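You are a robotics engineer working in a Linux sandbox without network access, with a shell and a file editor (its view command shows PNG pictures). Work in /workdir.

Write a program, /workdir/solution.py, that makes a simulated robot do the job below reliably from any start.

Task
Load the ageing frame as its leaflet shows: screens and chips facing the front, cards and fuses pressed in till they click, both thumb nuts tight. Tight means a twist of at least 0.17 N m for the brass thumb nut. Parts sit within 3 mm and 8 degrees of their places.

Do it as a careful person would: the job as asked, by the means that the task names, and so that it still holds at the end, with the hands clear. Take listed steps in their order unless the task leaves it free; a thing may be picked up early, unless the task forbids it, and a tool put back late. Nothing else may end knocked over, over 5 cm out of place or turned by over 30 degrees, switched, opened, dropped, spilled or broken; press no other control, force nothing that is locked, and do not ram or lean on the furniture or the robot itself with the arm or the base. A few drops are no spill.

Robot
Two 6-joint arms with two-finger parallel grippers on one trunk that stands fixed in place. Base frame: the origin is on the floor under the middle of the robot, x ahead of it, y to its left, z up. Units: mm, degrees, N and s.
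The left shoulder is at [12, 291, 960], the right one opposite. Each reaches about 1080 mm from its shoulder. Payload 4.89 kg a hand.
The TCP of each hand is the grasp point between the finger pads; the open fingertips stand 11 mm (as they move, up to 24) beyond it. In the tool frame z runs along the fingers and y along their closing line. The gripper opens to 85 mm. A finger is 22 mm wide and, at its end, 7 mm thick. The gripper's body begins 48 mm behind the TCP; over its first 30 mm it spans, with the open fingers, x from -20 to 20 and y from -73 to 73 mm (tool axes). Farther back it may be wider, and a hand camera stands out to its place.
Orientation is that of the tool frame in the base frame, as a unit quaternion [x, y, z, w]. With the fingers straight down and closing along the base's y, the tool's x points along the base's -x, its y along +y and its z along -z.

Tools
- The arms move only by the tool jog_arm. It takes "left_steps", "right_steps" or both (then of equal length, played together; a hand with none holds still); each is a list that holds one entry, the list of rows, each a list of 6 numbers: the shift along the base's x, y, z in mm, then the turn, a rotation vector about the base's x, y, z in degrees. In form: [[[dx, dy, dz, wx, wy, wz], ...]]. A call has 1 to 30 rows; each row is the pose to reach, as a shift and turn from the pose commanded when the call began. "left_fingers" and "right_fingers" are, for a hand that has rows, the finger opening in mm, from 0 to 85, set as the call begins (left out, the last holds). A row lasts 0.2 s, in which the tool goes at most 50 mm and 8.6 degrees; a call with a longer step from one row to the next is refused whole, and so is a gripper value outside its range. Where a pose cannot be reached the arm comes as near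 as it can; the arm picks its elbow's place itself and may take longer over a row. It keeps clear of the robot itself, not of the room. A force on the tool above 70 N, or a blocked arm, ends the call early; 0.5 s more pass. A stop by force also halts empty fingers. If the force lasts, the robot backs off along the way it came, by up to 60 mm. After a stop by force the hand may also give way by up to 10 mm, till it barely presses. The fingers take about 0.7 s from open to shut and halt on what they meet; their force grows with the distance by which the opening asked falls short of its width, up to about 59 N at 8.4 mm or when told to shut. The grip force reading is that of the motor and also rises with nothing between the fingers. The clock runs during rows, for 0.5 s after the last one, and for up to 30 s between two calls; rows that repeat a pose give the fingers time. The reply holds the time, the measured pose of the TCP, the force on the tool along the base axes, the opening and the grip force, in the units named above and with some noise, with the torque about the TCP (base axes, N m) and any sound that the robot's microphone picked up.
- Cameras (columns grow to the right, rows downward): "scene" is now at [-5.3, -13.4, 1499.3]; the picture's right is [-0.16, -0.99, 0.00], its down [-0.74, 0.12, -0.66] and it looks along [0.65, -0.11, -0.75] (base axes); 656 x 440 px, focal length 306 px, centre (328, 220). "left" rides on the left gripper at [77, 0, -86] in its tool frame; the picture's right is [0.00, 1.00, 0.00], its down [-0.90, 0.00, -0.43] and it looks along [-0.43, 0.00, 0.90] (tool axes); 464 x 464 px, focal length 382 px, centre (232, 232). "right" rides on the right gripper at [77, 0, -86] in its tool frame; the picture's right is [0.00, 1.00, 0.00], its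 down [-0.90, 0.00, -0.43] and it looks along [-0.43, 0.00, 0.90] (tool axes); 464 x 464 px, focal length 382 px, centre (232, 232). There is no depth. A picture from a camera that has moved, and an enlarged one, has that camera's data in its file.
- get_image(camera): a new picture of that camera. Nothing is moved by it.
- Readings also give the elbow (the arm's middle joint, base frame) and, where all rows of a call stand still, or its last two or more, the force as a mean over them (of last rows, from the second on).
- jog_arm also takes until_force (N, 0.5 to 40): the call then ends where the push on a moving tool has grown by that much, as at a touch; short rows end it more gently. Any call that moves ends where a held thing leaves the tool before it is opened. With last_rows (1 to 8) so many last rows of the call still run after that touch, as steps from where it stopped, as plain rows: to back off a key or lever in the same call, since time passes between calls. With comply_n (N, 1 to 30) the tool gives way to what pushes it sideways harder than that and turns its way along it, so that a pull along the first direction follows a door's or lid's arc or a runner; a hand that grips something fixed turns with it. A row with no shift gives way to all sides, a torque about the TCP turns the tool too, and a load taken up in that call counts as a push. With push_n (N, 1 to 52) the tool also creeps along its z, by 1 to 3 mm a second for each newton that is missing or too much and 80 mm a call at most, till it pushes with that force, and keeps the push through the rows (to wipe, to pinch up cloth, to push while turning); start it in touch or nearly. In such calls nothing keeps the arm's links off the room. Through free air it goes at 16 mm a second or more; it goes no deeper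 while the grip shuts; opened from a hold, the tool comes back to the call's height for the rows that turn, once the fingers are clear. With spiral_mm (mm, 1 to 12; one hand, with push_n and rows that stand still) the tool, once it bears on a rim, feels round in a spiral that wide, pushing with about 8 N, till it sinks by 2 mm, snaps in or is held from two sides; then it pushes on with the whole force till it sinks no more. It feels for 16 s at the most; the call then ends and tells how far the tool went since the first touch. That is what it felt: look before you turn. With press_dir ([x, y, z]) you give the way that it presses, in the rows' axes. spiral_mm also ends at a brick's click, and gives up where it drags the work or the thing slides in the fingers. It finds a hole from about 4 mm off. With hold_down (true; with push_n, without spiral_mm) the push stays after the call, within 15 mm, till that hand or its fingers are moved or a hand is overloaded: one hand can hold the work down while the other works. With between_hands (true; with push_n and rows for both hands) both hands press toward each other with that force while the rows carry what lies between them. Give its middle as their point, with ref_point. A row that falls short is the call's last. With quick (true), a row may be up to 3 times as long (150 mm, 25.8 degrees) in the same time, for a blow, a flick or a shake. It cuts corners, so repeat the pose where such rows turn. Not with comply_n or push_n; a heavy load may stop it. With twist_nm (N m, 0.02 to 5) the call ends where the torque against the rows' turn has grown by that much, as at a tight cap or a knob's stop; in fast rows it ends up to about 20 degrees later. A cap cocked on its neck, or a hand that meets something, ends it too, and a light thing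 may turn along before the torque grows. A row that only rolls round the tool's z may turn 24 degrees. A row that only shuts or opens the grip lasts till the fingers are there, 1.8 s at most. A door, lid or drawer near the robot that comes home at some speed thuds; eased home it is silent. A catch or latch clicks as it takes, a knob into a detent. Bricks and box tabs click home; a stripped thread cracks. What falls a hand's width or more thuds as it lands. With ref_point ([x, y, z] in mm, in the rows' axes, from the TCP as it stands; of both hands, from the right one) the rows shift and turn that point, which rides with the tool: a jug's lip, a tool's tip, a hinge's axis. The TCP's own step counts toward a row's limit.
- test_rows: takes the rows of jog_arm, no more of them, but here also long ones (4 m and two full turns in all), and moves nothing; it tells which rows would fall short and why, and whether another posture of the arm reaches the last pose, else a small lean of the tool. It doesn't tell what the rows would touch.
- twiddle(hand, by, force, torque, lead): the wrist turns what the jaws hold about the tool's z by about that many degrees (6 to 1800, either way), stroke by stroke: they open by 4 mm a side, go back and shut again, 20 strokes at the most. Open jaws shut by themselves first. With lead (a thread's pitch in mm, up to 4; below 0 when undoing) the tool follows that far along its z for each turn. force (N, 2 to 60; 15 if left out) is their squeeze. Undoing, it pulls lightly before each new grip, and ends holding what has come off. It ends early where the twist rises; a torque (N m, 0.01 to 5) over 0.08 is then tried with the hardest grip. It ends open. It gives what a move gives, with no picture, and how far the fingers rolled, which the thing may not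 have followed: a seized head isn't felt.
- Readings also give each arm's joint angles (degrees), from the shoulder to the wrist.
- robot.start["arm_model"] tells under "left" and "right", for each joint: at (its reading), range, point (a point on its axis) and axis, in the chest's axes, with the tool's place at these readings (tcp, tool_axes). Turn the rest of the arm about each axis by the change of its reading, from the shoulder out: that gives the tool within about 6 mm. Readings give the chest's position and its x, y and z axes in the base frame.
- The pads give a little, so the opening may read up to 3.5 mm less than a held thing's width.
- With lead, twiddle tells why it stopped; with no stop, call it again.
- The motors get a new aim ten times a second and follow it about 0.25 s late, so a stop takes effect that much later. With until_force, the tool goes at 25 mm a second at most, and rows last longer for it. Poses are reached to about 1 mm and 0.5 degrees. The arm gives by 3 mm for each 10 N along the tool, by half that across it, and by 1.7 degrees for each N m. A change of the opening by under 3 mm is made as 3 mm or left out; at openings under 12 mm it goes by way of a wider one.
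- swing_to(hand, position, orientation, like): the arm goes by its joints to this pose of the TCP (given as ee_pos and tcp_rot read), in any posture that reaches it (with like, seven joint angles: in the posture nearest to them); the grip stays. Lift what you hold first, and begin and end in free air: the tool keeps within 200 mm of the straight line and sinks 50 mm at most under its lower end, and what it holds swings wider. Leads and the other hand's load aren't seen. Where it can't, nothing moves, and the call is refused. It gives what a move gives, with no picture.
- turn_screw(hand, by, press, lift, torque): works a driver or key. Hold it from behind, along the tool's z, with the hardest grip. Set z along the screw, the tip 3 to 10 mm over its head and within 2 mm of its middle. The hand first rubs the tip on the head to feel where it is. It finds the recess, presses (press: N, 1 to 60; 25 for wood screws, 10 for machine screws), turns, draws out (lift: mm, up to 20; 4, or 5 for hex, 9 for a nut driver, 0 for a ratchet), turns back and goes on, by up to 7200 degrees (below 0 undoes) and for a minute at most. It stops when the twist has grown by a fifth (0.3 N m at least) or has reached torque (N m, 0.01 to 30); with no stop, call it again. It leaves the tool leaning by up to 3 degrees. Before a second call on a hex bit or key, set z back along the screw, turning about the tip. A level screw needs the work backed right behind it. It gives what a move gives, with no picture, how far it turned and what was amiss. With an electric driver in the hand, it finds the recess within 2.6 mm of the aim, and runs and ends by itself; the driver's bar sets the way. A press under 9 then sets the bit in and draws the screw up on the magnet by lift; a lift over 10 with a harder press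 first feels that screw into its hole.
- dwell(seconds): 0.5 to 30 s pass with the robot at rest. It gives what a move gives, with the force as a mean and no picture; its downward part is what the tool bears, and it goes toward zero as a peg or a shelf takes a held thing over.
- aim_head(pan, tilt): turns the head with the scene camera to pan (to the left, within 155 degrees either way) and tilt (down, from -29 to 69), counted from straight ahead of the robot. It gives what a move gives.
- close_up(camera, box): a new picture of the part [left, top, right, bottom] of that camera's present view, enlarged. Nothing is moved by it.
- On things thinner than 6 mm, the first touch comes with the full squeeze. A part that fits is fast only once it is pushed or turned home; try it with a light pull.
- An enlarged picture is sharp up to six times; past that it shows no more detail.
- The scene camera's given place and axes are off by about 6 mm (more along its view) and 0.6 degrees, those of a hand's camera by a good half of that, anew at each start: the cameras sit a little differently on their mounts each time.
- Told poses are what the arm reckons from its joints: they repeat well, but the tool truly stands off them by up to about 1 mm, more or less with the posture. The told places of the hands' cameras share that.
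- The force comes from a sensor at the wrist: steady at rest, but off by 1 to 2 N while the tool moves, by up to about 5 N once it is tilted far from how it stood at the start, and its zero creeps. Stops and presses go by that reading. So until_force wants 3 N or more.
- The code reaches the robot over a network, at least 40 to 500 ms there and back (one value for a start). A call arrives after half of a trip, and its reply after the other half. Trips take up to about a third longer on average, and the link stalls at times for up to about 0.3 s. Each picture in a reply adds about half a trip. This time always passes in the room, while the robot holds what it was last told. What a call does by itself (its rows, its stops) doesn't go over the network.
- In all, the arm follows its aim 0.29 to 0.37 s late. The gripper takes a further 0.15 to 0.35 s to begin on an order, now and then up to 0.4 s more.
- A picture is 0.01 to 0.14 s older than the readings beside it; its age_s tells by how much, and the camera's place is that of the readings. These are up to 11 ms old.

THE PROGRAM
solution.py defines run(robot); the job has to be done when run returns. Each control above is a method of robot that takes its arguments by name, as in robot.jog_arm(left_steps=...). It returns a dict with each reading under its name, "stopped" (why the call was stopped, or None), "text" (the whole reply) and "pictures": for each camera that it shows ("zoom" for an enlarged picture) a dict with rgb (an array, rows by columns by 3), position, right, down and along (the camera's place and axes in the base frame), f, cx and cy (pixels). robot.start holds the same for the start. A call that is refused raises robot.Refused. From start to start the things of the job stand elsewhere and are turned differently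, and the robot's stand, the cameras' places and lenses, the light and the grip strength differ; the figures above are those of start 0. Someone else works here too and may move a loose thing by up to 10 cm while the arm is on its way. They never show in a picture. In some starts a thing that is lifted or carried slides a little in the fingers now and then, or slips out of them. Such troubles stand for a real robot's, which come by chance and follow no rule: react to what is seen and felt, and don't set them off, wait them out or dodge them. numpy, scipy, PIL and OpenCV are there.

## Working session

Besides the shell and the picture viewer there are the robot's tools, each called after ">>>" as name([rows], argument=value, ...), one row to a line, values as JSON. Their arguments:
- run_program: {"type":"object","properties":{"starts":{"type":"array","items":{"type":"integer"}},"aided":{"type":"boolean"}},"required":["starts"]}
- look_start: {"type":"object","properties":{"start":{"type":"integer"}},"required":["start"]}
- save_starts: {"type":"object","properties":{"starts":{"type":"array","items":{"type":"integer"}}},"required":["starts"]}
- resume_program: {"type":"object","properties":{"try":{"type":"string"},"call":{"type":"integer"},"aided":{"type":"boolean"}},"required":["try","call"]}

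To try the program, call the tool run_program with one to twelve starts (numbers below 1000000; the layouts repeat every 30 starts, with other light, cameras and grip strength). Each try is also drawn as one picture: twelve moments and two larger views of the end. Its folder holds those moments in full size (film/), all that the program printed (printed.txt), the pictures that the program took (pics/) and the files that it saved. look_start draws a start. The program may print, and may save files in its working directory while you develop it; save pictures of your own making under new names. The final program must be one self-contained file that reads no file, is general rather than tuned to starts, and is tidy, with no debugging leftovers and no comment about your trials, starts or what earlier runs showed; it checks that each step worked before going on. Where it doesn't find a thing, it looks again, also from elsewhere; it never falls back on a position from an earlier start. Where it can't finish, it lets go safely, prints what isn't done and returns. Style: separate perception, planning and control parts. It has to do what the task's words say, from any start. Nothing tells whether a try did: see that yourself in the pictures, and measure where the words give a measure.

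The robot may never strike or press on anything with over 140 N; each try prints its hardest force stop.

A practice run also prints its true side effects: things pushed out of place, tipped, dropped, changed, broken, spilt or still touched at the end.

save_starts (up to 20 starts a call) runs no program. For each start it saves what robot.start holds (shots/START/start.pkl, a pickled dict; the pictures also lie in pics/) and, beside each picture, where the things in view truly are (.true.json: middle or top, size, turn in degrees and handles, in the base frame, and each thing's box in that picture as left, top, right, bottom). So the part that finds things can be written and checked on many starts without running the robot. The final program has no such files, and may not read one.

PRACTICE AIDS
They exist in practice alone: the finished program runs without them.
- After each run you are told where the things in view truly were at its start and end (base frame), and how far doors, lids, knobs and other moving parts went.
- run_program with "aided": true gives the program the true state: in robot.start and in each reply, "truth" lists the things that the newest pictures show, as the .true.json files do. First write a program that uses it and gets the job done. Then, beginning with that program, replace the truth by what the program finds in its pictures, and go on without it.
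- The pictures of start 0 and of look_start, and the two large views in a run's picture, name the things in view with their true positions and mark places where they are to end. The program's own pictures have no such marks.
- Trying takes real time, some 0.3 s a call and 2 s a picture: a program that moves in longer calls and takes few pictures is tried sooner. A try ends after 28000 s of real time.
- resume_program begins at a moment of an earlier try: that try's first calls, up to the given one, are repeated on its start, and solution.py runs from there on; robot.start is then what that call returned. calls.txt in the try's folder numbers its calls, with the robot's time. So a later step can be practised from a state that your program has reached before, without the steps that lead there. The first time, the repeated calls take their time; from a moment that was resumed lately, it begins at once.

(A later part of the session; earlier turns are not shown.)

```bash
cd /workdir && cat src/40_finding.py src/45_bench.py
```

```text
def from_above(views, points):
    """Brightness at a grid of points on a plane, as the mean over the views that show each."""
    total, weight = np.zeros(points.shape[:2]), np.full(points.shape[:2], 1e-3)
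    for view in views:
        pixels = view.project(points).astype(np.float32)
        open_sight = (~view.blind_spots(points[0, 0, 2])).astype(np.float32)
        seen = cv2.remap(open_sight, pixels, None, cv2.INTER_LINEAR)
        total += seen * cv2.remap(view.cue("light") - np.median(view.cue("light")), pixels, None, cv2.INTER_LINEAR)
        weight += seen
    return (total / weight).astype(np.float32)


def find_frame(views, centre, radius, yaws, cell):
    """Rough pose of the frame: matches its white top and black sockets in the view from above."""
    def cells(half):
        return np.arange(-half, half + 0.1, cell)

    xs, ys = np.meshgrid(cells(FRAME_HALF[0] + 12), cells(FRAME_HALF[1] + 12))
    template = np.where((abs(xs) < FRAME_HALF[0]) & (abs(ys) < FRAME_HALF[1]), 0.0, -0.7)
    for socket in SOCKETS:
        low, high = socket.min(0), socket.max(0)
        template[(xs > low[0]) & (xs < high[0]) & (ys > low[1]) & (ys < high[1])] = -1.5
    template = cv2.GaussianBlur(template.astype(np.float32), (0, 0), 1.0)
    xs, ys = np.meshgrid(cells(FRAME_HALF[0] + 12 + radius), cells(FRAME_HALF[1] + 12 + radius))
    grid = np.stack([xs, ys, np.full(xs.shape, 3.0)], -1)
    best_score, best_pose = -1.0, None
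    for yaw in yaws:
        pose = placed(centre, yaw)
        matches = cv2.matchTemplate(from_above(views, carry(pose, grid)), template, cv2.TM_CCOEFF_NORMED)
        _, score, _, (column, row) = cv2.minMaxLoc(matches)
        if score > best_score:
            best_score, best_pose = score, pose @ shift(column * cell - radius, row * cell - radius)
    return best_pose, best_score


def calibrate_on_frame(views, frame, frame_spread, mount_spread, hiding, mount_shift=(0, 0, 0)):
    """Fits the frame's pose, and the error of a camera's told place, to the sockets' outlines."""
    fit = fit_outline(views, lambda eye: {"dark": SOCKETS}, lambda values: frame @ placed(values[:3], values[3]),
                      np.r_[frame_spread, np.repeat(mount_spread, 3)], (7, 5, 4, 3, 2, 1, 1), hiding,
                      lambda values, view: view.told @ nudge(values[4:]), np.r_[np.zeros(4), mount_shift, np.zeros(3)])
    return fit, nudge(fit.values[4:])


def fuse_rack_candidates(view, bench, cell=2.0):
    """Rough poses of what looks like the fuses' rack, a narrow white plate square to the frame; the likeliest first."""
    low, high = bench.AREA.min(0), bench.AREA.max(0)
    xs, ys = np.meshgrid(np.arange(low[0], high[0], cell), np.arange(low[1], 150, cell))
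    above = from_above([view], carry(bench.ground, np.stack([xs, ys, np.full(xs.shape, RACK_FLOOR)], -1)))
    half_x, half_y = FUSE_RACK[0].max(0)[:2]

    def at(image, offset):
        return ndimage.shift(image, -offset[1::-1] / cell, order=1, mode="nearest")

    def step(outward, distance, span):
        fall = np.clip(at(above, -3 * outward) - at(above, 3 * outward), -0.25, 0.25)
        window = np.where(outward[:2] == 0, int(span / cell) | 1, 1)
        return at(cv2.blur(fall, tuple(window.tolist())), outward * distance)

    scores = (np.minimum(step(X, half_x, 2 * half_y), step(-X, half_x, 2 * half_y))
              + 0.25 * (step(Y, half_y, 2 * half_x) + step(-Y, half_y, 2 * half_x)))
    scores[(abs(xs) < FRAME_HALF[0] + half_x) & (abs(ys) < FRAME_HALF[1] + half_y)] = 0
    peaks = np.argwhere((scores == ndimage.maximum_filter(scores, int(50 / cell))) & (scores > 0.08))
    found = []
    for peak in map(tuple, peaks):
        fit = refine_fuse_rack([view], bench.ground @ shift(xs[peak], ys[peak]), bench.obstacles())
        purple = sample(view.cue("purple"), view.project(carry(fit.pose, box(range(-40, 41, 2), range(-90, 91, 2), [8]))))
        found.append((scores[peak] + 0.3 * fit.support + min(5 * purple.mean(), 0.1), fit.pose))
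        log('rack candidate', bench.local(fit.pose[:3, 3]), scores[peak], fit.support, purple.mean())  #dev
    return [pose for _, pose in sorted(found, key=lambda each: -each[0])[:4]]


def refine_fuse_rack(views, rack, hiding):
    return fit_outline(views, lambda eye: {"light": FUSE_RACK}, lambda values: rack @ placed((*values[:2], 0), values[2]),
                       (3, 3, 0.3), (4, 3, 2, 1), hiding)


def find_leaflet(view, bench):
    """Pose of the leaflet that stands behind the frame, by the step in brightness along its lower edges."""
    half, lean = LEAFLET_WIDTH / 2, turn(X * -LEAFLET_LEAN)
    edges = [(np.linspace((-half, 0, 0), (half, 0, 0), 30), Z)]
    edges += [(np.linspace((side * half, 0, 5), (side * half, 0, 70), 8), -side * X) for side in (-1, 1)]
    offsets = box(np.arange(-150, 150, 4.0), np.arange(130, 330, 3.0), [0]) @ bench.ground[:3, :3].T
    best_score, best_pose = 0.0, None
    for yaw in np.arange(-9, 9.1, 1.5):
        pose, score = bench.ground @ turn(Z * yaw), 0.0
        for points, inward in edges:
            inside, outside = (sample(view.cue("light"), view.project(offsets[:, None] + carry(pose @ lean, each)))
                               for each in (points + 3.5 * inward, points - 3.5 * inward))
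            score = score + np.clip(inside - outside, -0.3, 0.3).mean(1) * (1.0 if inward is Z else 0.4)
        if score.max() > best_score:
            best_score, best_pose = score.max(), shift(*offsets[score.argmax()]) @ pose
    log('leaflet', bench.local(best_pose[:3, 3]), yaw_of(best_pose), best_score)  #dev
    return best_pose if best_score > 0.2 else None


def stands_in_holder(kind, pose):
    return (kind in HOLDERS or kind is FUSE) and tilt_of(pose) < 30


def match_part(view, kind, evidence, anchor, stances, bench):
    """Best place for a part round a pixel. evidence is 1 on its colour, -1 off it and 0 where hidden."""
    best_score, best_pose = -1.0, None
    for stance in stances:
        rise = carry(stance, kind.middle)[2]
        spot = view.on_plane(anchor, bench.height + rise)
        if not stands_in_holder(kind, stance):
            spot = view.on_plane(anchor, bench.support(spot) + rise)
        pose = shift(*(spot - carry(stance, kind.middle))) @ stance
        outlines = [view.hull(solid)[1] for solid in carried(pose, kind.coloured)]
        low, high = np.concatenate(outlines).min(0), np.concatenate(outlines).max(0)
        coarse = max(1, int(length(high - low) / 70))
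        border = max(2, int(2.5 * view.scale_at(spot) / coarse))
        corner = np.floor(low / coarse).astype(int) - border
        body = np.zeros(np.ceil(high / coarse).astype(int)[::-1] + border + 1 - corner[::-1], np.uint8)
        for k, outline in enumerate(outlines):
            cv2.fillConvexPoly(body, np.round(((outline + 0.5) / coarse - 0.5 - corner) * 16).astype(np.int32), 1,
                               shift=4)
            if k < len(kind.badge):
                badge = body.copy()
        ring = cv2.dilate(body, np.ones((2 * border + 1,) * 2, np.uint8)) - body
        template = (badge / max(badge.sum(), 1) - 0.4 * ring / max(ring.sum(), 1)).astype(np.float32)
        slack = int(0.6 * max(body.shape))
        to_window = np.array([[1 / coarse, 0, 0.5 / coarse - 0.5 - corner[0] + slack],
                              [0, 1 / coarse, 0.5 / coarse - 0.5 - corner[1] + slack]])
        window = cv2.warpAffine(evidence, to_window, (body.shape[1] + 2 * slack, body.shape[0] + 2 * slack))
        _, score, _, peak = cv2.minMaxLoc(cv2.matchTemplate(window, template, cv2.TM_CCORR))
        if score / 1.4 > best_score:
            found = view.on_plane(anchor + (np.array(peak) - slack) * coarse, spot[2])
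            best_score, best_pose = score / 1.4, shift(*(found - spot)) @ pose
    return best_pose, best_score


def find_parts(view, kind, bench, known):
    """Rough poses of the parts of one kind that a picture shows besides the known solids, with their scores."""
    hidden = view.blind_spots(bench.height) | ndimage.binary_dilation(view.silhouette(known), iterations=2)
    colour = (view.cue(kind.cue) > 0.5) & ~hidden
    evidence = np.where(hidden, 0, np.where(colour, 1, -1)).astype(np.float32)
    sides = np.sort(np.ptp(np.concatenate(kind.badge), axis=0))
    face = sides[2] * sides[1]
    labels = ndimage.label(colour)[0]
    blobs = [np.argwhere(labels[window] == k + 1)[:, ::-1] + (window[1].start, window[0].start)
             for k, window in enumerate(ndimage.find_objects(labels))]
    found = []
    for pixels in sorted(blobs, key=len, reverse=True)[:40]:
        for _ in range(kind.count):
            pixels = pixels[evidence[pixels[:, 1], pixels[:, 0]] > 0]
            if len(pixels) < 10:
                break
            anchor = pixels[np.argmin(np.linalg.norm(pixels - pixels.mean(0), axis=1))].astype(float)
            spot = view.on_plane(anchor, bench.height + kind.middle[2])
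            area = len(pixels) / view.scale_at(spot) ** 2
            if not 0.15 * face < area < 16 * face or not bench.is_work_area(view, spot):
                break
            pose, score = match_part(view, kind, evidence, anchor, bench.stances(kind, spot), bench)
            if score < 0.5:
                break
            found.append((pose, score))
            evidence[cv2.dilate(view.silhouette(carried(pose, kind.coloured)).astype(np.uint8), np.ones((3, 3))) > 0] = 0
    return found


def refine_part(views, kind, pose, pivot, spread, hiding=(), reaches=(5, 3, 2, 1, 1), start=None):
    """Fits a part's exact pose. spread is the doubt about its shift and turn along the pivot's axes."""
    in_pivot = inverse(pivot) @ pose
    return fit_outline(views, kind.model, lambda values: pivot @ nudge(values) @ in_pivot, spread, reaches,
                       list(hiding) + (carried(pose, kind.plain) if kind in (CRADLE, FUSE) else []), start=start)


def brightness(view, points):
    seen = view.sees(points)
    return float(np.median(sample(view.cue("light"), view.project(points[seen])))) if seen.any() else np.nan


def facing(view, kind, pose):
    """How well a picture shows what tells a part's ends apart: a cradle's dark post, a fuse's two blades."""
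    levels = [brightness(view, carry(pose, filling(solid))) for solid in kind.plain]
    if kind is CRADLE:
        return -levels[0]
    between = brightness(view, carry(pose, filling(block(0, 0, 2, 0.8, (0, 6)))))
    beyond = [brightness(view, carry(pose @ shift(z=-8), filling(solid))) for solid in kind.plain]
    return min(abs(level - between) + abs(level - other) for level, other in zip(levels, beyond))


def resting_pose(views, kind, rough, hiding):
    """Exact pose of a part that rests somewhere, with its ends told apart. Two views also give its slant."""
    upright = tilt_of(rough) < 45
    spread = (5, 5, 0.2, 0.2, 0.2, 6) if upright else (5, 5, 0.5, 3, 3, 8)
    if kind in (PATTERN_CARD, DRIVER_CARD, DISPLAY) and upright:
        spread = (5, 5, 0.2, 2.5, 0.5, 1.5)
    if len(views) > 1:
        spread = (5, 5, 3, 10, 10, 8)
    options = [rough]
    if kind is CRADLE:
        options.append(rough @ turn(Z * 180))
    if kind is FUSE and not upright:
        options.append(rough @ shift(*kind.middle) @ turn(Y * 180) @ shift(*-kind.middle))
    pivot = placed(carry(rough, kind.middle), yaw_of(rough))
    fits = [refine_part(views, kind, option, pivot, spread, hiding) for option in options]
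    if len(fits) > 1:
        lead = np.nansum([facing(view, kind, fits[1].pose) - facing(view, kind, fits[0].pose) for view in views])
        log('facing', kind.name, lead, fits[0].support, fits[1].support)  #dev
        if lead + fits[1].support - fits[0].support > 0:
            return fits[1]
    return fits[0]


def held_pose(views, kind, tool, held, width, hiding):
    """Pose of a part between the pads: about where it was taken, unless it shows to have slid in their plane."""
    pivot, pose = tool @ shift(z=tip_reach(width) - 5), tool @ held
    best = refine_part(views, kind, pose, pivot, (0.3, 0.3, 0.3, 0.4, 0.6, 0.4), hiding, (1.5, 1, 1))
    log('  as taken', best.values, best.support, best.count)  #dev
    for x, z, swing in itertools.product((0, 6, -6), (0, 6, -4), (0, 12, -12)):
        fit = refine_part(views, kind, pose, pivot, (3, 0.7, 3, 0.7, 5, 0.7), hiding,
                          start=np.array([x, 0, z, 0, swing, 0.0]))
        if fit.support > best.support + 0.1:
            best = fit
        if best.support > 0.65:
            break
    return best


def sits_at(place, pose):
    """Whether a part's pose is within the job's tolerance of its place."""
    off = step_between(place, pose)
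    return length(off[:3]) < 3.0 and length(off[3:]) < 7.0


def frame_as_seen(view, frame, hiding):
    """The frame's pose by the sockets in one picture, which cancels that camera's errors."""
    pivot = placed(view.on_plane(view.size / 2, frame[2, 3]), yaw_of(frame))
    in_pivot = inverse(pivot) @ frame
    return fit_outline([view], lambda eye: {"dark": SOCKETS},
                       lambda values: pivot @ placed((*values[:2], 0), values[2]) @ in_pivot, (1, 1, 0.2), (2, 1, 1), hiding)
class Thing:
    """One part, where it was last seen. views are close pictures of it there; failed lists grips that went wrong."""

    def __init__(self, kind, pose, score=1.0):
        self.kind, self.pose, self.score = kind, pose, score
        self.fitted = False
        self.studied = False
        self.views = []
        self.failed = []

    @property
    def middle(self):
        return carry(self.pose, self.kind.middle)

    @property
    def lies(self):
        return tilt_of(self.pose) > 30

    def solids(self):
        return carried(self.pose, self.kind.bulk)


def surroundings(thing, margin):
    """Points that span a part with a margin round it."""
    points = np.concatenate(thing.solids())
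    return np.concatenate([points + margin * step for step in (X, -X, Y, -Y)])


class Bench:
    """What is known of the bench: the frame, the racks, the leaflet and the parts.

    AREA is where parts are looked for, round the frame. The hands stay high over the bench to its right,
    which belongs to another kit, and over the whole of its back as long as the leaflet's place isn't known.
    """

    AREA = np.array([(-430, -240, 0), (320, -240, 0), (320, 440, 0), (-430, 440, 0)], float)
    NEIGHBOUR = [box((325, 900), (-260, 440), (0, 170)), box((280, 900), (190, 440), (0, 300))]
    BACK = [box((-260, 280), (180, 440), (0, 300))]

    def __init__(self, frame):
        self.frame = frame
        self.things, self.holders = [], []
        self.fuse_rack = self.leaflet = None
        self.last_loss = frame[:3, 3]
        self.surveyed = False

    @property
    def ground(self):
        """The frame's pose, let down onto the bench."""
        return self.frame @ shift(z=-FRAME_HEIGHT)

    @property
    def height(self):
        return self.frame[2, 3] - FRAME_HEIGHT

    def local(self, point):
        return carry(inverse(self.frame), point)

    def racks(self):
        solids = [solid for kind, pose in self.holders for solid in carried(pose, HOLDERS[kind])]
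        return solids + ([] if self.fuse_rack is None else carried(self.fuse_rack, FUSE_RACK))

    def obstacles(self, but=(), unknown=False):
        """Boxes round everything but these things; with unknown, also round the places to stay out of."""
        solids = carried(self.frame, [block(0, 0, 3000, 3000, (-FRAME_HEIGHT - 40, -FRAME_HEIGHT)), FRAME_BODY]
                         + SOCKETS + STUDS + PEGS) + self.racks()
        if self.leaflet is not None:
            solids += carried(self.leaflet, LEAFLET)
        if unknown:
            solids += carried(self.ground, self.NEIGHBOUR + (self.BACK if self.leaflet is None else []))
        return solids + [solid for thing in self.things if thing not in but for solid in thing.solids()]

    def support(self, point):
        """Height of the bench, the frame or the rack's plate under a point."""
        plates = [carry(pose, HOLDERS[kind][0]) for kind, pose in self.holders] + [carry(self.frame, FRAME_BODY)]
        if self.fuse_rack is not None:
            plates.append(carry(self.fuse_rack, FUSE_RACK[0]))
        middles, axes, halves = box_frames(plates)
        under = np.all(np.abs(np.einsum("nkc,nc->nk", axes, point - middles))[:, :2] < halves[:, :2], 1)
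        return float(np.max((middles + halves)[under, 2], initial=self.height))

    def is_work_area(self, view, point):
        """Whether a point lies on the kit's part of the bench, and isn't seen as a picture on the leaflet."""
        place = self.local(point)[:2]
        hiding = carried(self.ground, self.BACK) if self.leaflet is None else carried(self.leaflet, LEAFLET[:1])
        return (np.all((place > self.AREA[0, :2]) & (place < self.AREA[2, :2]))
                and not blocked(view.eye, point[None], hiding)[0])

    def stances(self, kind, point):
        """Ways in which a part may rest near a point, as poses over the surface that bears it."""
        square = turn(Z * yaw_of(self.frame))
        if kind in HOLDERS:
            return [square @ shift(z=RACK_FLOOR)]
        if kind is NUT:
            return [np.eye(4)]
        step = {BAR: 2.0, CRADLE: 6.0, FUSE: 12.0}[kind]
        spins = [square @ turn(Z * yaw) for yaw in np.arange(0, kind.period, step)]
        if kind is not FUSE:
            return spins
        lying = [spin @ shift(z=2.6) @ turn(X * 90.0) for spin in spins]
        at_holder = self.fuse_rack is None or any(
            length((carry(self.fuse_rack, (0, y, 0)) - point)[:2]) < 12 for y in FUSE_HOLDERS)
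        return lying + ([square @ shift(z=RACK_FLOOR + 0.7)] if at_holder else [])

    def settled(self, kind, pose):
        """A lying part's pose, laid flat on what bears it if it is that near to it."""
        middle, normal = carry(pose, kind.middle), pose[:3, 1] * np.sign(pose[2, 1])
        height = self.support(middle) + np.ptp(kind.bulk[0][:, 1]) / 2
        if kind is not FUSE or normal[2] < np.cos(np.radians(8)) or abs(middle[2] - height) > 1.5:
            return pose
        return shift(*middle[:2], height) @ turn(np.degrees(np.cross(normal, Z))) @ shift(*-middle) @ pose

    def loose(self, kind):
        return [thing for thing in self.things if thing.kind is kind and not thing.fitted]

    def missing(self):
        return [kind for kind in KINDS if sum(thing.kind is kind for thing in self.things) < kind.count]

    def lose(self, thing):
        self.things.remove(thing)
        self.last_loss, self.surveyed = thing.middle, False

    def agreement(self, view, thing):
        """What share of a part is in sight, and on what share of that its colour shows."""
        points = carry(thing.pose, thing.kind.spots)
        seen = view.sees(points, self.obstacles([thing]))
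        if thing.kind is DISPLAY and abs(carry(inverse(thing.pose), view.eye)[1]) < 0.12 * length(view.eye - points[0]):
            seen[:] = False
        shown = sample(view.cue(thing.kind.cue), view.project(points[seen])) > 0.4
        return float(seen.mean()), float(shown.sum() / max(len(shown), 1))

    def update(self, view, kinds=KINDS):
        """Takes in what a picture shows of the loose parts: drops those that are gone, and adds new ones."""
        for kind in kinds:
            for thing in self.loose(kind):
                in_sight, shown = self.agreement(view, thing)
                if in_sight > 0.3 and shown < 0.4:
                    log('gone', kind.name, self.local(thing.middle), in_sight, shown)  #dev
                    self.lose(thing)
            missing = kind.count - sum(thing.kind is kind for thing in self.things)
            if missing <= 0:
                continue
            known = [solid for thing in self.things if thing.kind.cue == kind.cue
                     for solid in carried(thing.pose, thing.kind.coloured)]
            found = []
            for rough, score in find_parts(view, kind, self, known):
                fit = resting_pose([view], kind, rough, self.obstacles())
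                found.append(Thing(kind, self.settled(kind, fit.pose) if fit.support > 0.3 else rough, score + fit.support))
                log('found', kind.name, self.local(found[-1].middle), yaw_of(fit.pose), tilt_of(fit.pose), 'score', score, fit.support)  #dev
            self.things += [thing for thing in sorted(found, key=lambda each: -each.score) if thing.score > 1.1][:missing]
        for thing in self.things:
            if not any(length(pose[:3, 3] - thing.pose[:3, 3]) < 15 for _, pose in self.holders):
                self.note_holder(thing)

    def note_holder(self, thing):
        """Notes the piece of rack that a card or a display stands in."""
        if thing.kind in HOLDERS and not thing.lies and thing.pose[2, 3] < self.height + 2 * RACK_FLOOR:
            pose = placed(thing.pose[:3, 3], yaw_of(self.frame))
            self.holders = [each for each in self.holders if length(each[1][:3, 3] - pose[:3, 3]) > 15]
            self.holders.append((thing.kind, pose))
```

```bash
cd /workdir && cat src/50_kinematics.py src/52_grips.py src/55_routes.py src/57_planner.py
```

```text
# ======================================================================================================
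# Planning
# ======================================================================================================

class Chain:
    """An arm's kinematics, from the model that the robot gives at its start."""

    ELBOW_RESERVE, END_RESERVE = 9.0, 7.0

    def __init__(self, start, side):
        model = start["arm_model"][side]
        chest = np.eye(4)
        chest[:3, :3], chest[:3, 3] = np.array(start["chest axes"]).T, start["chest position"]
        self.used = [k for k, (low, high) in enumerate(model["range"]) if high > low]
        self.home = np.array(model["at"])[self.used]
        self.limits = np.array(model["range"])[self.used]
        self.points = carry(chest, np.array(model["point"])[self.used])
        self.axes = np.array(model["axis"])[self.used] @ chest[:3, :3].T
        self.axes /= np.linalg.norm(self.axes, axis=1, keepdims=True)
        self.crosses = [np.cross(np.eye(3), axis) for axis in self.axes]
        tool = shift(*model["tcp"])
        tool[:3, :3] = Rotation.from_matrix(np.array(model["tool_axes"]).T).as_matrix()
        self.tool = chest @ tool

    def forward(self, joints):
        """The tool's pose, and each joint's point and axis."""
        pose, link, points, axes = np.eye(4), np.eye(4), [], []
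        for point, axis, cross, angle in zip(self.points, self.axes, self.crosses, np.radians(joints - self.home)):
            points.append(pose[:3, :3] @ point + pose[:3, 3])
            axes.append(pose[:3, :3] @ axis)
            link[:3, :3] = np.eye(3) + np.sin(angle) * cross + (1 - np.cos(angle)) * cross @ cross
            link[:3, 3] = point - link[:3, :3] @ point
            pose = pose @ link
        return pose @ self.tool, np.array(points), np.array(axes)

    def solids(self, joints):
        """Boxes round the arm's links from the shoulder to the wrist."""
        _, points, axes = self.forward(joints)
        elbow = points[2] + axes[2] * ((points[1] - points[2]) @ axes[2])
        return [strut(points[1], elbow, 62), strut(points[2], points[3], 48),
                strut(points[3], points[4], 48), strut(points[4], points[5], 46)]

    def bearing(self, point):
        return float(np.degrees(np.arctan2(*(point - self.points[0])[1::-1])))

    def solve(self, target, relaxed=False):
        """Joint angles for a pose in the arm's usual posture, or None if it isn't comfortably in reach."""
        reserve = 0.3 if relaxed else 1.0
        wrist = carry(target, (0, 0, -242))
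        if length(wrist - self.points[0]) > 960:
            return None
        joints = self.home.copy()
        joints[0] += self.axes[0, 2] * (self.bearing(wrist) - self.bearing(self.tool[:3, 3]))
        relative = inverse(self.forward(joints)[0]) @ target
        roll = np.degrees(np.arctan2(relative[1, 0] - relative[0, 1], relative[0, 0] + relative[1, 1]))
        joints[5] += roll * np.sign(self.axes[5] @ self.tool[:3, 2])
        for _ in range(30):
            pose, points, axes = self.forward(joints)
            miss = step_between(pose, target) * (1, 1, 1, 4, 4, 4)
            if length(miss) < 0.3:
                joints[5] = wrapped(joints[5])
                room = np.minimum(joints - self.limits[:, 0], self.limits[:, 1] - joints)
                usual = room[2] > reserve * self.ELBOW_RESERVE and abs(joints[4] - 90) < 80 - 10 * reserve
                return joints if usual and room.min() > reserve * self.END_RESERVE else None
            slopes = np.hstack([np.radians(np.cross(axes, pose[:3, 3] - points)), 4 * axes]).T
            change = np.linalg.solve(slopes.T @ slopes + 0.003 * np.eye(6), slopes.T @ miss)
            joints += change * min(1.0, 25 / np.abs(change).max())
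            joints[2] = max(joints[2], 3.0)
        return None
class Grip:
    """A way to hold a part: pose is the tool's pose in the part's frame.

    The fingers close on point, along the part's y when spin is 0, and reach past it by bite. A lean
    above 0 raises the camera's side; aside moves the pads toward the camera. play is the room at each pad
    before the fingers close. With by_touch, the fingertips feel for the surface that the part lies on.
    """

    def __init__(self, point, spin, lean, bite, width, play=5.0, cost=0.0, aside=0.0, by_touch=False):
        self.pose = (shift(*point) @ turn(Z * spin) @ turn(Y * lean) @ FINGERS_DOWN
                     @ shift(aside, 0, bite - tip_reach(width)))
        self.width, self.opening, self.cost, self.by_touch = width, width + 2 * play, cost, by_touch
        self.label = (tuple(point), spin, lean, play)  #dev


FACES, EDGES = (0, 180), (90, -90)
LEANS = (0, 10, -10, 20, -20, 28, -28, 35, -35, 42, -42)


def flat_grips(width, depth, height, leans, play, cost):
    """Grips by the edges of a part that lies on a face: the fingertips reach down to depth below its middle plane.

    At a lean of 90 the tool stands square on the face; otherwise a corner of each pad holds the part, at height.
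    Below 45 the same grip can then hold the part upright.
    """
    grips = []
    for spin, lean in itertools.product(EDGES, leans):
        under = -depth * np.sign(spin) * np.sign(lean)
        aside = 0.0 if abs(lean) == 90 else -11.0 * np.sign(lean) * np.sign(90 - abs(lean))
        grips.append(Grip((0, under, height), spin, lean, 0, width, play, cost, aside, True))
    return grips


def card_grips(width):
    return ([Grip((0, 0, 39), spin, lean, 8, 8, 4.5) for spin in FACES for lean in LEANS]
            + [Grip((0, 0, 28), spin, lean, 9, width, 4, 3.0) for spin in EDGES for lean in LEANS])


GRIPS = {
    PATTERN_CARD: card_grips(52.0),
    DRIVER_CARD: card_grips(34.0),
    FUSE: ([Grip((0, 0, 14), spin, lean, 4.5 - abs(lean) / 9, 5, 4) for spin in FACES for lean in LEANS[:5]]
           + [Grip((0, 0, 14), spin, lean, 4.5 - abs(lean) / 9, 19, 3, 1.0) for spin in EDGES for lean in LEANS[:7]]
           + flat_grips(19, 1.8, 14.5, (-35, -40), 3, 0.0)
           + flat_grips(19, 1.8, 13, (90, -90), 3, 0.0)
           + flat_grips(19, 1.8, 13, (-50, -60, 60, -75, 75, 105, -105, 120, -120, 135), 3, 0.5)
           + flat_grips(19, 0.8, 13, (90, -90, -60, 60, 120, -120), 2, 5.0)),
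    BAR: [Grip((x, 0, 1), spin, 0, 0, 16, 5, abs(x) / 20) for spin in FACES for x in (0, 30, -30, 60, -60)],
    NUT: [Grip((0, 0, 4.5), spin, 0, 0, 23, 5) for spin in range(0, 360, 30)],
    CRADLE: ([Grip((x, 0, 9), spin, lean, 6.5 - abs(lean) / 6, 20, 4, abs(x) / 20)
              for spin in FACES for x in (0, -25) for lean in LEANS[:7]]
             + [Grip((40, -6.25, 42), spin, lean, 8, 14, 4, 4.0) for spin in EDGES for lean in LEANS[:7]]
             + [Grip((40, -6.25, 42), spin, lean, 8, 7.5, 5, 6.0) for spin in FACES for lean in LEANS[:7]]),
    DISPLAY: [Grip((2, 0, 38), spin, lean, 8, 2.3, 5.5, spin / 60) for spin in FACES for lean in LEANS[:7]],
}


def hover_pose(tool, distance=55.0):
    """Pose short of a grip, from which the hand's camera has the part in its middle."""
    return tool @ shift(z=-distance)


def viewpoint(chain, camera_seat, point, yaw, lean, distance):
    """Pose of a tool whose camera looks at a point from a distance. It leans toward the arm's shoulder."""
    outward = np.radians(chain.bearing(point))
    attitude = turn(np.array([np.sin(outward), -np.cos(outward), 0]) * lean) @ turn(Z * yaw) @ FINGERS_DOWN
    return shift(*point) @ attitude @ shift(*-carry(camera_seat, Z * distance))


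def over(tool, height):
    """Pose from which the open fingers come down on a grip: above it, in the plane of the pads."""
    upward = Z - tool[:3, 1] * tool[2, 1]
    return shift(*upward * height / length(upward)) @ tool
def paced(poses, stride):
    """Rows along the straight stretches between poses, none longer than the stride or than the arm can turn."""
    steps = [step_between(start, end) for start, end in zip(poses, poses[1:])]
    ends = np.cumsum([0.0] + [max(length(step[:3]) / stride, length(step[3:]) / 8.0, 1e-6) for step in steps])
    rows = []
    for mark in np.linspace(0, ends[-1], int(np.ceil(ends[-1])) + 1)[1:]:
        k = min(int(np.searchsorted(ends, mark)), len(steps)) - 1
        rows.append(stepped(poses[k], steps[k] * (mark - ends[k]) / (ends[k + 1] - ends[k])))
    return rows


def raised(pose, height):
    return shift(z=height) @ pose


def find_route(chain, start, end, carrying, obstacles, margin=15.0):
    """The way up, across and down from start to end, as low as the tool's boxes stay clear, or None."""
    def lifted(pose, level):
        rise = max(level - pose[2, 3], 0.0)
        inward = (chain.points[0] - pose[:3, 3]) * (1, 1, 0)
        for share in (0.0, 0.4, 1.0):
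            via = shift(*(Z * rise + share * rise * inward / length(inward))) @ pose
            joints = chain.solve(via, relaxed=True)
            if joints is not None:
                return via, joints
        return None, None

    tightest = min(margin / 2, *(clearance(carried(pose, carrying), obstacles) - 1.0 for pose in (start, end)))
    levels = min(start[2, 3], end[2, 3]) + np.array([0, 12, 25, 38, 55, 80, 120, 170, 230, 300])
    for needed, level in itertools.product((margin, tightest), levels):
        (up, first), (over, last) = lifted(start, level), lifted(end, level)
        if up is None or over is None:
            continue
        count = int(max(length(up[:3, 3] - over[:3, 3]) / 15, np.abs(last - first).max() / 6)) + 1
        joints = np.linspace(first, last, count + 1)
        across = [up] + [chain.forward(each)[0] for each in joints[1:-1]] + [over]
        if all(clearance(carried(pose, carrying) + chain.solids(each), obstacles) >= needed
               for pose, each in zip(across, joints)):
            return [start, up], across, [over, end]
    return None
class Move:
    """One part's trip in one hand: to its seat, or, where seat is None, to a rest on the way."""

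    def __init__(self, thing, arm, grip, target, seat, cost):
        self.thing, self.arm, self.grip, self.target, self.seat, self.cost = thing, arm, grip, target, seat, cost


class Planner:
    """Chooses the arm, the grip and the rests for a part. Of the arms it needs only their kinematic chains."""

    RELAY_COST, SECOND_ARM_COST, FAILURE_COST = 6.0, 4.0, 4.0

    def __init__(self, bench, arms):
        self.bench, self.arms = bench, arms

    def holding_cost(self, arm, grip, pose, obstacles):
        """How awkward it is to hold a part at a pose with a grip; infinite where it is out of reach or too tight."""
        tool = pose @ grip.pose
        lean = 180.0 - tilt_of(tool)
        if lean > 62 or abs(tool[2, 1]) > 0.6:
            return np.inf
        hand = hand_solids(grip.opening)
        if clearance(carried(tool, finger_solids(grip.width) + hand), obstacles, 1.0) < 0.3:
            return np.inf
        way = [solid for height in (3, 15, 35) for solid in carried(over(tool, height), hand)]
        gap = clearance(way, obstacles, 3.0)
        joints = arm.chain.solve(tool) if gap > 0.5 else None
        if joints is None or arm.chain.solve(raised(tool, 35), relaxed=True) is None:
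            return np.inf
        if clearance(arm.chain.solids(joints), obstacles, 5.0) < 5.0:
            return np.inf
        camera_low = max(-tool[2, 0], 0.0)
        return lean / 12 + 3 * camera_low + (3.0 - gap) + max(0.0, 25 - joints[2]) / 12 + abs(joints[5]) / 400

    def holds(self, thing):
        """Each arm with each grip, and what that choice costs by itself."""
        return [(arm, grip, grip.cost + k * self.SECOND_ARM_COST + self.FAILURE_COST * thing.failed.count(grip))
                for k, arm in enumerate(self.arms) for grip in GRIPS[thing.kind]]

    def direct_move(self, things, seat):
        """The cheapest way to bring one of these parts to a seat in one go, or None."""
        best, least = None, np.inf
        for thing in things:
            obstacles = self.bench.obstacles([thing], unknown=True)
            for arm, grip, cost in self.holds(thing):
                cost += len(thing.failed)
                if cost + (180.0 - tilt_of(thing.pose @ grip.pose)) / 12 >= least:
                    continue
                cost += self.holding_cost(arm, grip, thing.pose, obstacles)
                for target in seat.poses(self.bench.frame) if cost < least else ():
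                    total = cost + self.holding_cost(arm, grip, target, obstacles)
                    if total < least:
                        best, least = Move(thing, arm, grip, target, seat, total), total
        return best

    def rests(self, thing):
        """Poses in which a part can be put down, to be taken again another way."""
        bench, kind = self.bench, thing.kind
        poses = [pose for _, pose in bench.holders if kind in CARDS and _ in (kind, PATTERN_CARD)]
        if kind is FUSE:
            lying = shift(z=2.6) @ turn(X * 90.0) @ shift(*-kind.middle)
            poses += [bench.frame @ shift(x, -45) @ turn(Z * yaw) @ lying for x in (-60, 0, 60) for yaw in (0, 45, -45)]
        if kind in (CRADLE, BAR, NUT):
            poses += [bench.ground @ shift(x, y) @ turn(Z * yaw)
                      for x, y in ((0, -140), (-90, -140), (90, -140), (-210, 70), (-210, 130), (0, 145))
                      for yaw in (0, 90, 180, -90)]
        others = [solid for other in bench.things if other is not thing for solid in other.solids()]
        fixed = bench.obstacles([thing], unknown=True)
        return [pose for pose in poses if clearance(carried(pose, kind.bulk), others, 5.0) >= 5.0
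                and (kind in CARDS or clearance(carried(raised(pose, 1.0), kind.bulk), fixed, 1.0) > 0.5)]

    def relayed_move(self, thing, seat):
        """The first move of the cheapest way to a seat by one or two rests, or None."""
        obstacles, holds = self.bench.obstacles([thing], unknown=True), self.holds(thing)
        seats = seat.poses(self.bench.frame)
        poses = [thing.pose] + self.rests(thing) + seats
        costs = np.array([[self.holding_cost(arm, grip, pose, obstacles) for arm, grip, _ in holds] for pose in poses])
        legs = costs[:, None] + costs[None] + [cost for _, _, cost in holds]
        to_go = legs.min(2)[:, -len(seats):].min(1)
        to_go = np.minimum(to_go, (legs.min(2) + to_go + self.RELAY_COST).min(1))
        totals = (legs[0] + to_go[:, None] + self.RELAY_COST + len(thing.failed))[1:-len(seats)]
        if not totals.size or totals.min() == np.inf:
            return None
        rest, hold = np.unravel_index(totals.argmin(), totals.shape)
        return Move(thing, *holds[hold][:2], poses[1 + rest], None, totals.min())

    def plan(self, seat):
        """The next move toward filling a seat, or None."""
        things = self.bench.loose(seat.kind)
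        best = self.direct_move(things, seat)
        if best is None or best.cost > 2 * self.RELAY_COST + 4:
            moves = [best] + [self.relayed_move(thing, seat) for thing in things]
            best = min((move for move in moves if move), key=lambda move: move.cost, default=None)
        return best

    def is_free(self, arm, pose, opening):
        """Whether a hand can stand at a pose with room to spare."""
        joints = arm.chain.solve(pose, relaxed=True)
        return joints is not None and clearance(carried(pose, hand_solids(opening)) + arm.chain.solids(joints),
                                                self.bench.obstacles(unknown=True), 8.0) >= 8.0

    def sighting(self, arm, tool, kind):
        """Pose near a grip, and opening, from which the hand's camera sees the part well."""
        back = 190 if kind is BAR else 55
        aside = shift(*carry(self.bench.frame, -45 * Y) - self.bench.frame[:3, 3]) if kind is DISPLAY else np.eye(4)
        for distance, rise in ((back, 0), (back, 20), (55, 20), (45, 40), (20, 60), (0, 60), (0, 90)):
            pose = aside @ raised(hover_pose(tool, distance), rise)
            if self.is_free(arm, pose, WIDE_OPEN):
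                return pose, WIDE_OPEN
        return over(tool, 35), None

    def lookouts(self, point, distance, spins, camera_seats):
        """Arms and poses from which a hand's camera looks at a point, the handiest first."""
        for arm, lean, spin in itertools.product(self.arms, (0, 15, 30), spins):
            pose = viewpoint(arm.chain, camera_seats[arm], point, yaw_of(self.bench.frame) + spin, lean, distance)
            if self.is_free(arm, pose, WIDE_OPEN):
                yield arm, pose

    def press_grip(self, arm, thing, pose):
        """The handiest way to set the shut fingers on top of a part, or None."""
        obstacles = self.bench.obstacles([thing], unknown=True)
        grips = [Grip((0, 0, thing.kind.height), spin, lean, -11 * np.sin(np.radians(abs(lean))), 0, 0)
                 for spin in FACES + EDGES for lean in LEANS[:5]]
        costs = [self.holding_cost(arm, grip, pose, obstacles) for grip in grips]
        return grips[int(np.argmin(costs))] if min(costs) < np.inf else None
```

```bash
cd /workdir && cat src/70_control.py src/74_station.py
```

```text
# ======================================================================================================
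# Control
# ======================================================================================================

class Link:
    """The robot's controls, with its newest readings. clicked tells that a catch was heard to take, and still holds."""

    def __init__(self, robot):
        self.robot, self.readings = robot, dict(robot.start)
        self.clicked = False

    def call(self, control, **arguments):
        reply = getattr(self.robot, control)(**arguments)
        self.readings.update(reply)
        heard = " ".join(line for line in reply["text"].splitlines() if line.startswith("heard"))
        for sound in re.findall("snap|click|pop", heard):
            self.clicked = sound != "pop"
        return reply


class Arm:
    """One arm. bias corrects its told poses, so that both arms agree on where the frame is."""

    RUN_UP = np.array([3.0, 3.0, 3.0, 1.2, 1.2, 1.2])

    def __init__(self, link, side):
        self.link, self.side = link, side
        self.chain = Chain(link.readings, side)
        self.bias = np.eye(4)

    def reading(self, name):
        return np.array(self.link.readings[f"{self.side}_{name}"], float)

    @property
    def pose(self):
        pose = shift(*self.reading("ee_pos"))
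        pose[:3, :3] = Rotation.from_quat(self.reading("tcp_rot")).as_matrix()
        return self.bias @ pose

    @property
    def width(self):
        return float(self.reading("grip_width"))

    def solids(self):
        joints = self.reading("joint angles")[self.chain.used]
        return carried(self.pose, hand_solids(self.width)) + self.chain.solids(joints)

    def play(self, poses, opening=None, **options):
        """Runs through poses, one row each, and gives the last reply."""
        if opening is not None:
            options[f"{self.side}_fingers"] = round(float(np.clip(opening, 0, WIDE_OPEN)), 1)
        origin = self.pose
        for first in range(0, len(poses), 30):
            part = poses[first:first + 30]
            rows = [step_between(origin, pose).round(3).tolist() for pose in part]
            reply = self.link.call("jog_arm", **{f"{self.side}_steps": [rows]}, **options)
            origin = part[-1]
            if reply["stopped"] or length(step_between(self.pose, origin)) > 20:
                break
        return reply

    def follow(self, poses, opening=None):
        """Runs through poses in free air. Tells whether it arrived."""
        reply = self.play(poses + poses[-1:], opening)
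        return not reply["stopped"] and length(step_between(self.pose, poses[-1])) < 5.0

    def move(self, pose, stride, opening=None):
        return self.follow(paced([self.pose, pose], stride), opening)

    def settle(self, pose):
        """Comes to a pose as exactly as it can. The arm skips or rounds very short steps, so it takes a run-up."""
        for _ in range(3):
            self.follow(paced([self.pose, stepped(pose, self.RUN_UP)], 8.0) + [pose])
            miss = step_between(self.pose, pose)
            log('settle', miss)  #dev
            if length(miss[:2]) < 0.3 and length(miss[3:]) < 0.4:
                break

    def feel(self, pose, force, stride):
        """Moves straight to a pose, but stops at a touch. Tells whether it was stopped."""
        return bool(self.play(paced([self.pose, pose], stride), until_force=force)["stopped"])

    def press(self, force, **options):
        """Pushes straight down with a force. The push stays till ease is called."""
        self.play([self.pose] * 4, push_n=force, press_dir=[0, 0, -1], **options)

    def ease(self):
        """Takes a push back."""
        for _ in range(3):
            if self.reading("ft_force")[2] > 5.0:
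                self.press(2)

    def twiddle(self, by, torque, lead):
        return self.link.call("twiddle", hand=self.side, by=by, force=20, torque=torque, lead=lead)

    def set_fingers(self, opening):
        self.play([self.pose], opening)
        return self.width


class Camera:
    """The scene camera, or the one on an arm. mount corrects its told place."""

    def __init__(self, link, name, arms, arm=None):
        self.link, self.name, self.arms, self.arm = link, name, arms, arm
        self.whole = View(link.readings["pictures"][name])
        self.seat = inverse(arm.pose) @ self.whole.told if arm else self.whole.told
        self.mount = None

    def look(self, points=None, margin=1.0, tiles=1):
        """A new picture. With points it is enlarged round them; it may be put together from tiles x tiles."""
        pose = self.arm.pose @ self.seat if self.arm else self.seat
        size, zoom, middle = self.whole.size, 1.0, self.whole.centre
        if points is not None:
            pixels = self.whole.project(points, pose if self.mount is None else pose @ self.mount) + 0.5
            zoom = min(6.0 / tiles, float(np.min(size / (margin * np.ptp(pixels, axis=0) + 1))))
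            middle = (pixels.min(0) + pixels.max(0)) / 2
        if max(zoom, 1.0) * tiles < 1.15:
            picture = self.link.call("get_image", camera=self.name)["pictures"][self.name]
        else:
            extent = size / max(zoom, 1.0)
            corner = np.clip(middle - extent / 2, 0, size - extent)
            boxes = [np.r_[corner + extent * cell / tiles, corner + extent * np.add(cell, 1) / tiles]
                     for cell in itertools.product(range(tiles), repeat=2)]
            picture = stitched([self.link.call("close_up", camera=self.name, box=each.round(3).tolist())
                                ["pictures"]["zoom"] for each in boxes])
        return View(picture, self.mount, [solid for arm in self.arms for solid in arm.solids()],
                    self.arm.bias if self.arm else None)
class Trouble(Exception):
    """Something that the job can't get past."""


class Station:
    """The robot at the bench: it takes its hands about, and keeps what is known of the bench up to date."""

    def __init__(self, robot):
        self.link = Link(robot)
        self.arms = [Arm(self.link, side) for side in ("right", "left")]
        self.scene = Camera(self.link, "scene", self.arms)
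        self.cameras = {arm: Camera(self.link, arm.side, self.arms, arm) for arm in self.arms}
        self.bench = self.planner = None

    def travel(self, arm, pose, opening=None, load=(), but=(), stride=45.0):
        """Takes a hand to a pose, over whatever is in the way. Tells whether it arrived."""
        carrying = hand_solids(arm.width) + list(load) + ([] if opening is None else hand_solids(opening))
        obstacles = self.bench.obstacles(but, unknown=True) if self.bench else []
        route = find_route(arm.chain, arm.pose, pose, carrying, obstacles)
        if route is None:
            log('NO ROUTE', arm.side, pose[:3, 3])  #dev
            return False
        up, across, down = paced(route[0], 20.0), paced(route[1], stride), paced(route[2], 20.0)
        if opening and clearance(carried(arm.pose, hand_solids(opening)), obstacles) < 10 and opening > arm.width + 3:
            return arm.follow(up) and arm.follow(across + across[-1:] + down, opening)
        return arm.follow(up + up[-1:] + across + across[-1:] + down, opening)

    def park(self, arms):
        for arm in arms:
            pose = shift(380, np.copysign(400, arm.chain.points[0, 1]), 1100) @ FINGERS_DOWN
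            if length(step_between(arm.pose, pose)) > 10 and not self.travel(arm, pose):
                arm.move(raised(arm.pose, 80), 15)
                self.travel(arm, pose)

    def call_up(self, arm):
        """Makes an arm ready for work, with the other one out of its way."""
        self.park([other for other in self.arms if other is not arm])
        if self.cameras[arm].mount is None:
            fit = self.calibrate(arm, self.socket_views(arm), (1, 1, 0.7, 0.15))
            arm.bias = self.bench.frame @ inverse(fit.pose)

    def socket_views(self, arm):
        """Pictures of the frame's sockets from several sides."""
        camera, frame, views = self.cameras[arm], self.bench.frame, []
        for x, spin, least_lean, distance in ((-70, 0, 0, 200), (80, 0, 0, 200), (6, 90, 0, 250), (6, 180, 25, 210),
                                              (-70, 180, 0, 200), (80, 180, 0, 200)):
            for lean in range(least_lean, 41, 10):
                pose = viewpoint(arm.chain, camera.seat, carry(frame, (x, 43, 0)), yaw_of(frame) + spin, lean, distance)
                if arm.chain.solve(pose) is not None and self.travel(arm, pose, WIDE_OPEN):
                    views.append(camera.look())
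                    break
        return views

    def calibrate(self, arm, views, frame_spread):
        """Finds the place of an arm's camera, and the frame as that arm reckons."""
        hiding = carried(self.bench.frame, STUDS) + [solid for thing in self.bench.things for solid in thing.solids()]
        fit, self.cameras[arm].mount = calibrate_on_frame(views, self.bench.frame, frame_spread, (4, 0.5), hiding)
        log('calibrated', arm.side, fit.pose[:3, 3], yaw_of(fit.pose), fit.values, fit.support)  #dev
        return fit

    def feel_top(self, arm, spot):
        """Height of a surface, by a light touch with the shut fingers; None if it isn't near where it was seen."""
        tool = spot @ FINGERS_DOWN @ shift(z=-tip_reach(0))
        if not self.travel(arm, raised(tool, 40), 0):
            return None
        arm.set_fingers(0)
        touched = arm.feel(raised(tool, 6), 4, 4.0) or arm.feel(raised(tool, -4), 4, 1.0)
        if touched:
            arm.press(6)
        off = arm.pose[2, 3] - tool[2, 3]
        log('feel top', touched, off)  #dev
        arm.move(raised(arm.pose, 30), 8)
        return spot[2, 3] + off if touched and abs(off) < 2.5 else None

    def set_up(self):
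        """Finds the frame, first with the scene camera and then with a hand's, and calibrates both on it."""
        self.park(self.arms)
        view = self.scene.look()
        frame, score = find_frame([view], view.on_plane(view.centre, BENCH_HEIGHT + FRAME_HEIGHT), 399,
                                  range(-90, 91, 3), 3.0)
        view = self.scene.look(carry(frame, FRAME_BODY), 1.25)
        rough, score = find_frame([view], frame[:3, 3], 24, yaw_of(frame) + np.arange(-4, 4.1), 1.5)
        log('frame', rough[:3, 3], yaw_of(rough), score)  #dev
        if score < 0.5:
            raise Trouble("the frame wasn't found")
        self.bench = bench = Bench(rough)
        self.planner = Planner(bench, self.arms)
        views = self.socket_views(self.arms[0])
        bench.frame, _ = find_frame(views, rough[:3, 3], 39, yaw_of(rough) + np.arange(-2, 2.1), 1.5)
        fit = self.calibrate(self.arms[0], views, (10, 10, 3, 1.5))
        if fit.support < 0.6:
            raise Trouble("the frame's sockets weren't made out")
        bench.frame = fit.pose
        top = self.feel_top(self.arms[0], bench.frame @ shift(0, -45))
        if top is not None:
            bench.frame = raised(bench.frame, top - bench.frame[2, 3])
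            bench.frame = self.calibrate(self.arms[0], views, (3, 3, 0.05, 1.0)).pose
        apart = (bench.frame - rough)[:3, 3] @ view.told[:3, :3]
        _, self.scene.mount = calibrate_on_frame([view], bench.frame, (0.01,) * 4, (6, 0.6),
                                                 carried(bench.frame, STUDS), apart)

    def survey(self):
        """Finds the loose parts anew with the scene camera, and those that it misses with a hand's."""
        self.park(self.arms)
        bench = self.bench
        view = self.scene.look(carry(bench.ground, bench.AREA), tiles=2)
        if bench.leaflet is None:
            bench.leaflet = find_leaflet(view, bench)
        bench.update(view, [kind for kind in KINDS if kind is not FUSE])
        if bench.fuse_rack is None:
            self.locate_fuse_rack(view)
        bench.update(view, [FUSE])
        self.search()
        bench.surveyed = True

    def locate_fuse_rack(self, view):
        """Looks closely at the places where the scene camera shows something like the fuses' rack."""
        bench = self.bench
        for rough in fuse_rack_candidates(view, bench):
            views = []
            for spins in ((0, 180), (90, -90)):
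                camera = self.look_at(rough[:3, 3], 230, spins)
                if camera:
                    views.append(camera.look())
            fit = refine_fuse_rack(views, rough, bench.obstacles())
            log('rack', bench.local(fit.pose[:3, 3]), fit.values, fit.support)  #dev
            if fit.support > 0.45:
                bench.fuse_rack = fit.pose
                return

    def look_at(self, point, distance, spins=(0, 90, -90, 180)):
        """Brings a hand's camera to bear on a point, and gives that camera, or None."""
        seats = {arm: camera.seat for arm, camera in self.cameras.items()}
        for arm, pose in self.planner.lookouts(point, distance, spins, seats):
            self.call_up(arm)
            if self.travel(arm, pose, WIDE_OPEN):
                return self.cameras[arm]
        return None

    def search(self):
        """Looks over the bench with a hand's camera till no part is missing."""
        bench = self.bench
        spots = sorted(carry(bench.ground, box((-260, -20, 220), (-110, 110), [0])),
                       key=lambda spot: length(spot - bench.last_loss))
        for spins, spot in itertools.product(((0, 90, -90, 180), (180, -90, 90)), spots):
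            if not bench.missing():
                break
            log('search', [kind.name for kind in bench.missing()], bench.local(spot))  #dev
            camera = self.look_at(spot, 380, spins)
            if camera:
                bench.update(camera.look(tiles=2), bench.missing())

    def inspect(self, camera, thing):
        """Takes a close picture of a part and corrects its pose by it. Tells whether it was there."""
        bench, kind = self.bench, thing.kind
        view = camera.look(surroundings(thing, 16))
        hiding = bench.obstacles([thing])
        fit = resting_pose([view], kind, thing.pose, hiding)
        if thing.views and length(carry(fit.pose, kind.middle) - thing.middle) < 4:
            fit = resting_pose([view] + thing.views[-2:], kind, fit.pose, hiding)
        else:
            thing.views = []
        log('inspect', kind.name, len(thing.views), show(self, fit.pose), 'moved', step_between(thing.pose, fit.pose), fit.support, fit.count)  #dev
        if fit.support < 0.5:
            bench.lose(thing)
            bench.update(camera.look(tiles=2))
            return False
        thing.pose = bench.settled(kind, fit.pose)
        if thing.lies:
            thing.views.append(view)
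        bench.note_holder(thing)
        return True

    def study(self, thing):
        """Looks at a lying part from two sides, since it may lean on something."""
        for spins in ((0, 180), (90, -90)):
            camera = self.look_at(thing.middle, 200, spins)
            if camera and not self.inspect(camera, thing):
                return
        thing.studied = True

    def seated_pose(self, view, thing, pose):
        """Fits a part near the pose where it should sit."""
        return refine_part([view], thing.kind, pose, pose @ shift(*thing.kind.middle), (3, 2, 3, 2, 4, 1.5),
                           self.bench.obstacles([thing]))

    def review(self, seats):
        """Looks the filled seats over, closely where there is a doubt. Empties those whose part is out of place."""
        bench = self.bench
        self.park(self.arms)
        overview = self.scene.look(carry(bench.frame, block(0, 0, *2 * np.array(FRAME_HALF), (0, 70))), 1.1)
        for seat in seats:
            thing = seat.thing
            fit = self.seated_pose(overview, thing, thing.pose)
            log('review', seat.name, step_between(thing.pose, fit.pose), fit.support, fit.count, bench.agreement(overview, thing))  #dev
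            for spins in ((0, 180), (90, -90), (180, 0)):
                if fit.support > 0.45 and sits_at(thing.pose, fit.pose):
                    break
                camera = self.look_at(thing.middle, 220, spins)
                if camera:
                    fit = self.seated_pose(camera.look(surroundings(thing, 16)), thing, thing.pose)
                    log('  closely', step_between(thing.pose, fit.pose), fit.support, fit.count)  #dev
            if fit.count > 40 and not (fit.support > 0.45 and sits_at(thing.pose, fit.pose)):
                print(f"{seat.name}: it is out of place")
                seat.thing = None
                bench.lose(thing)
```

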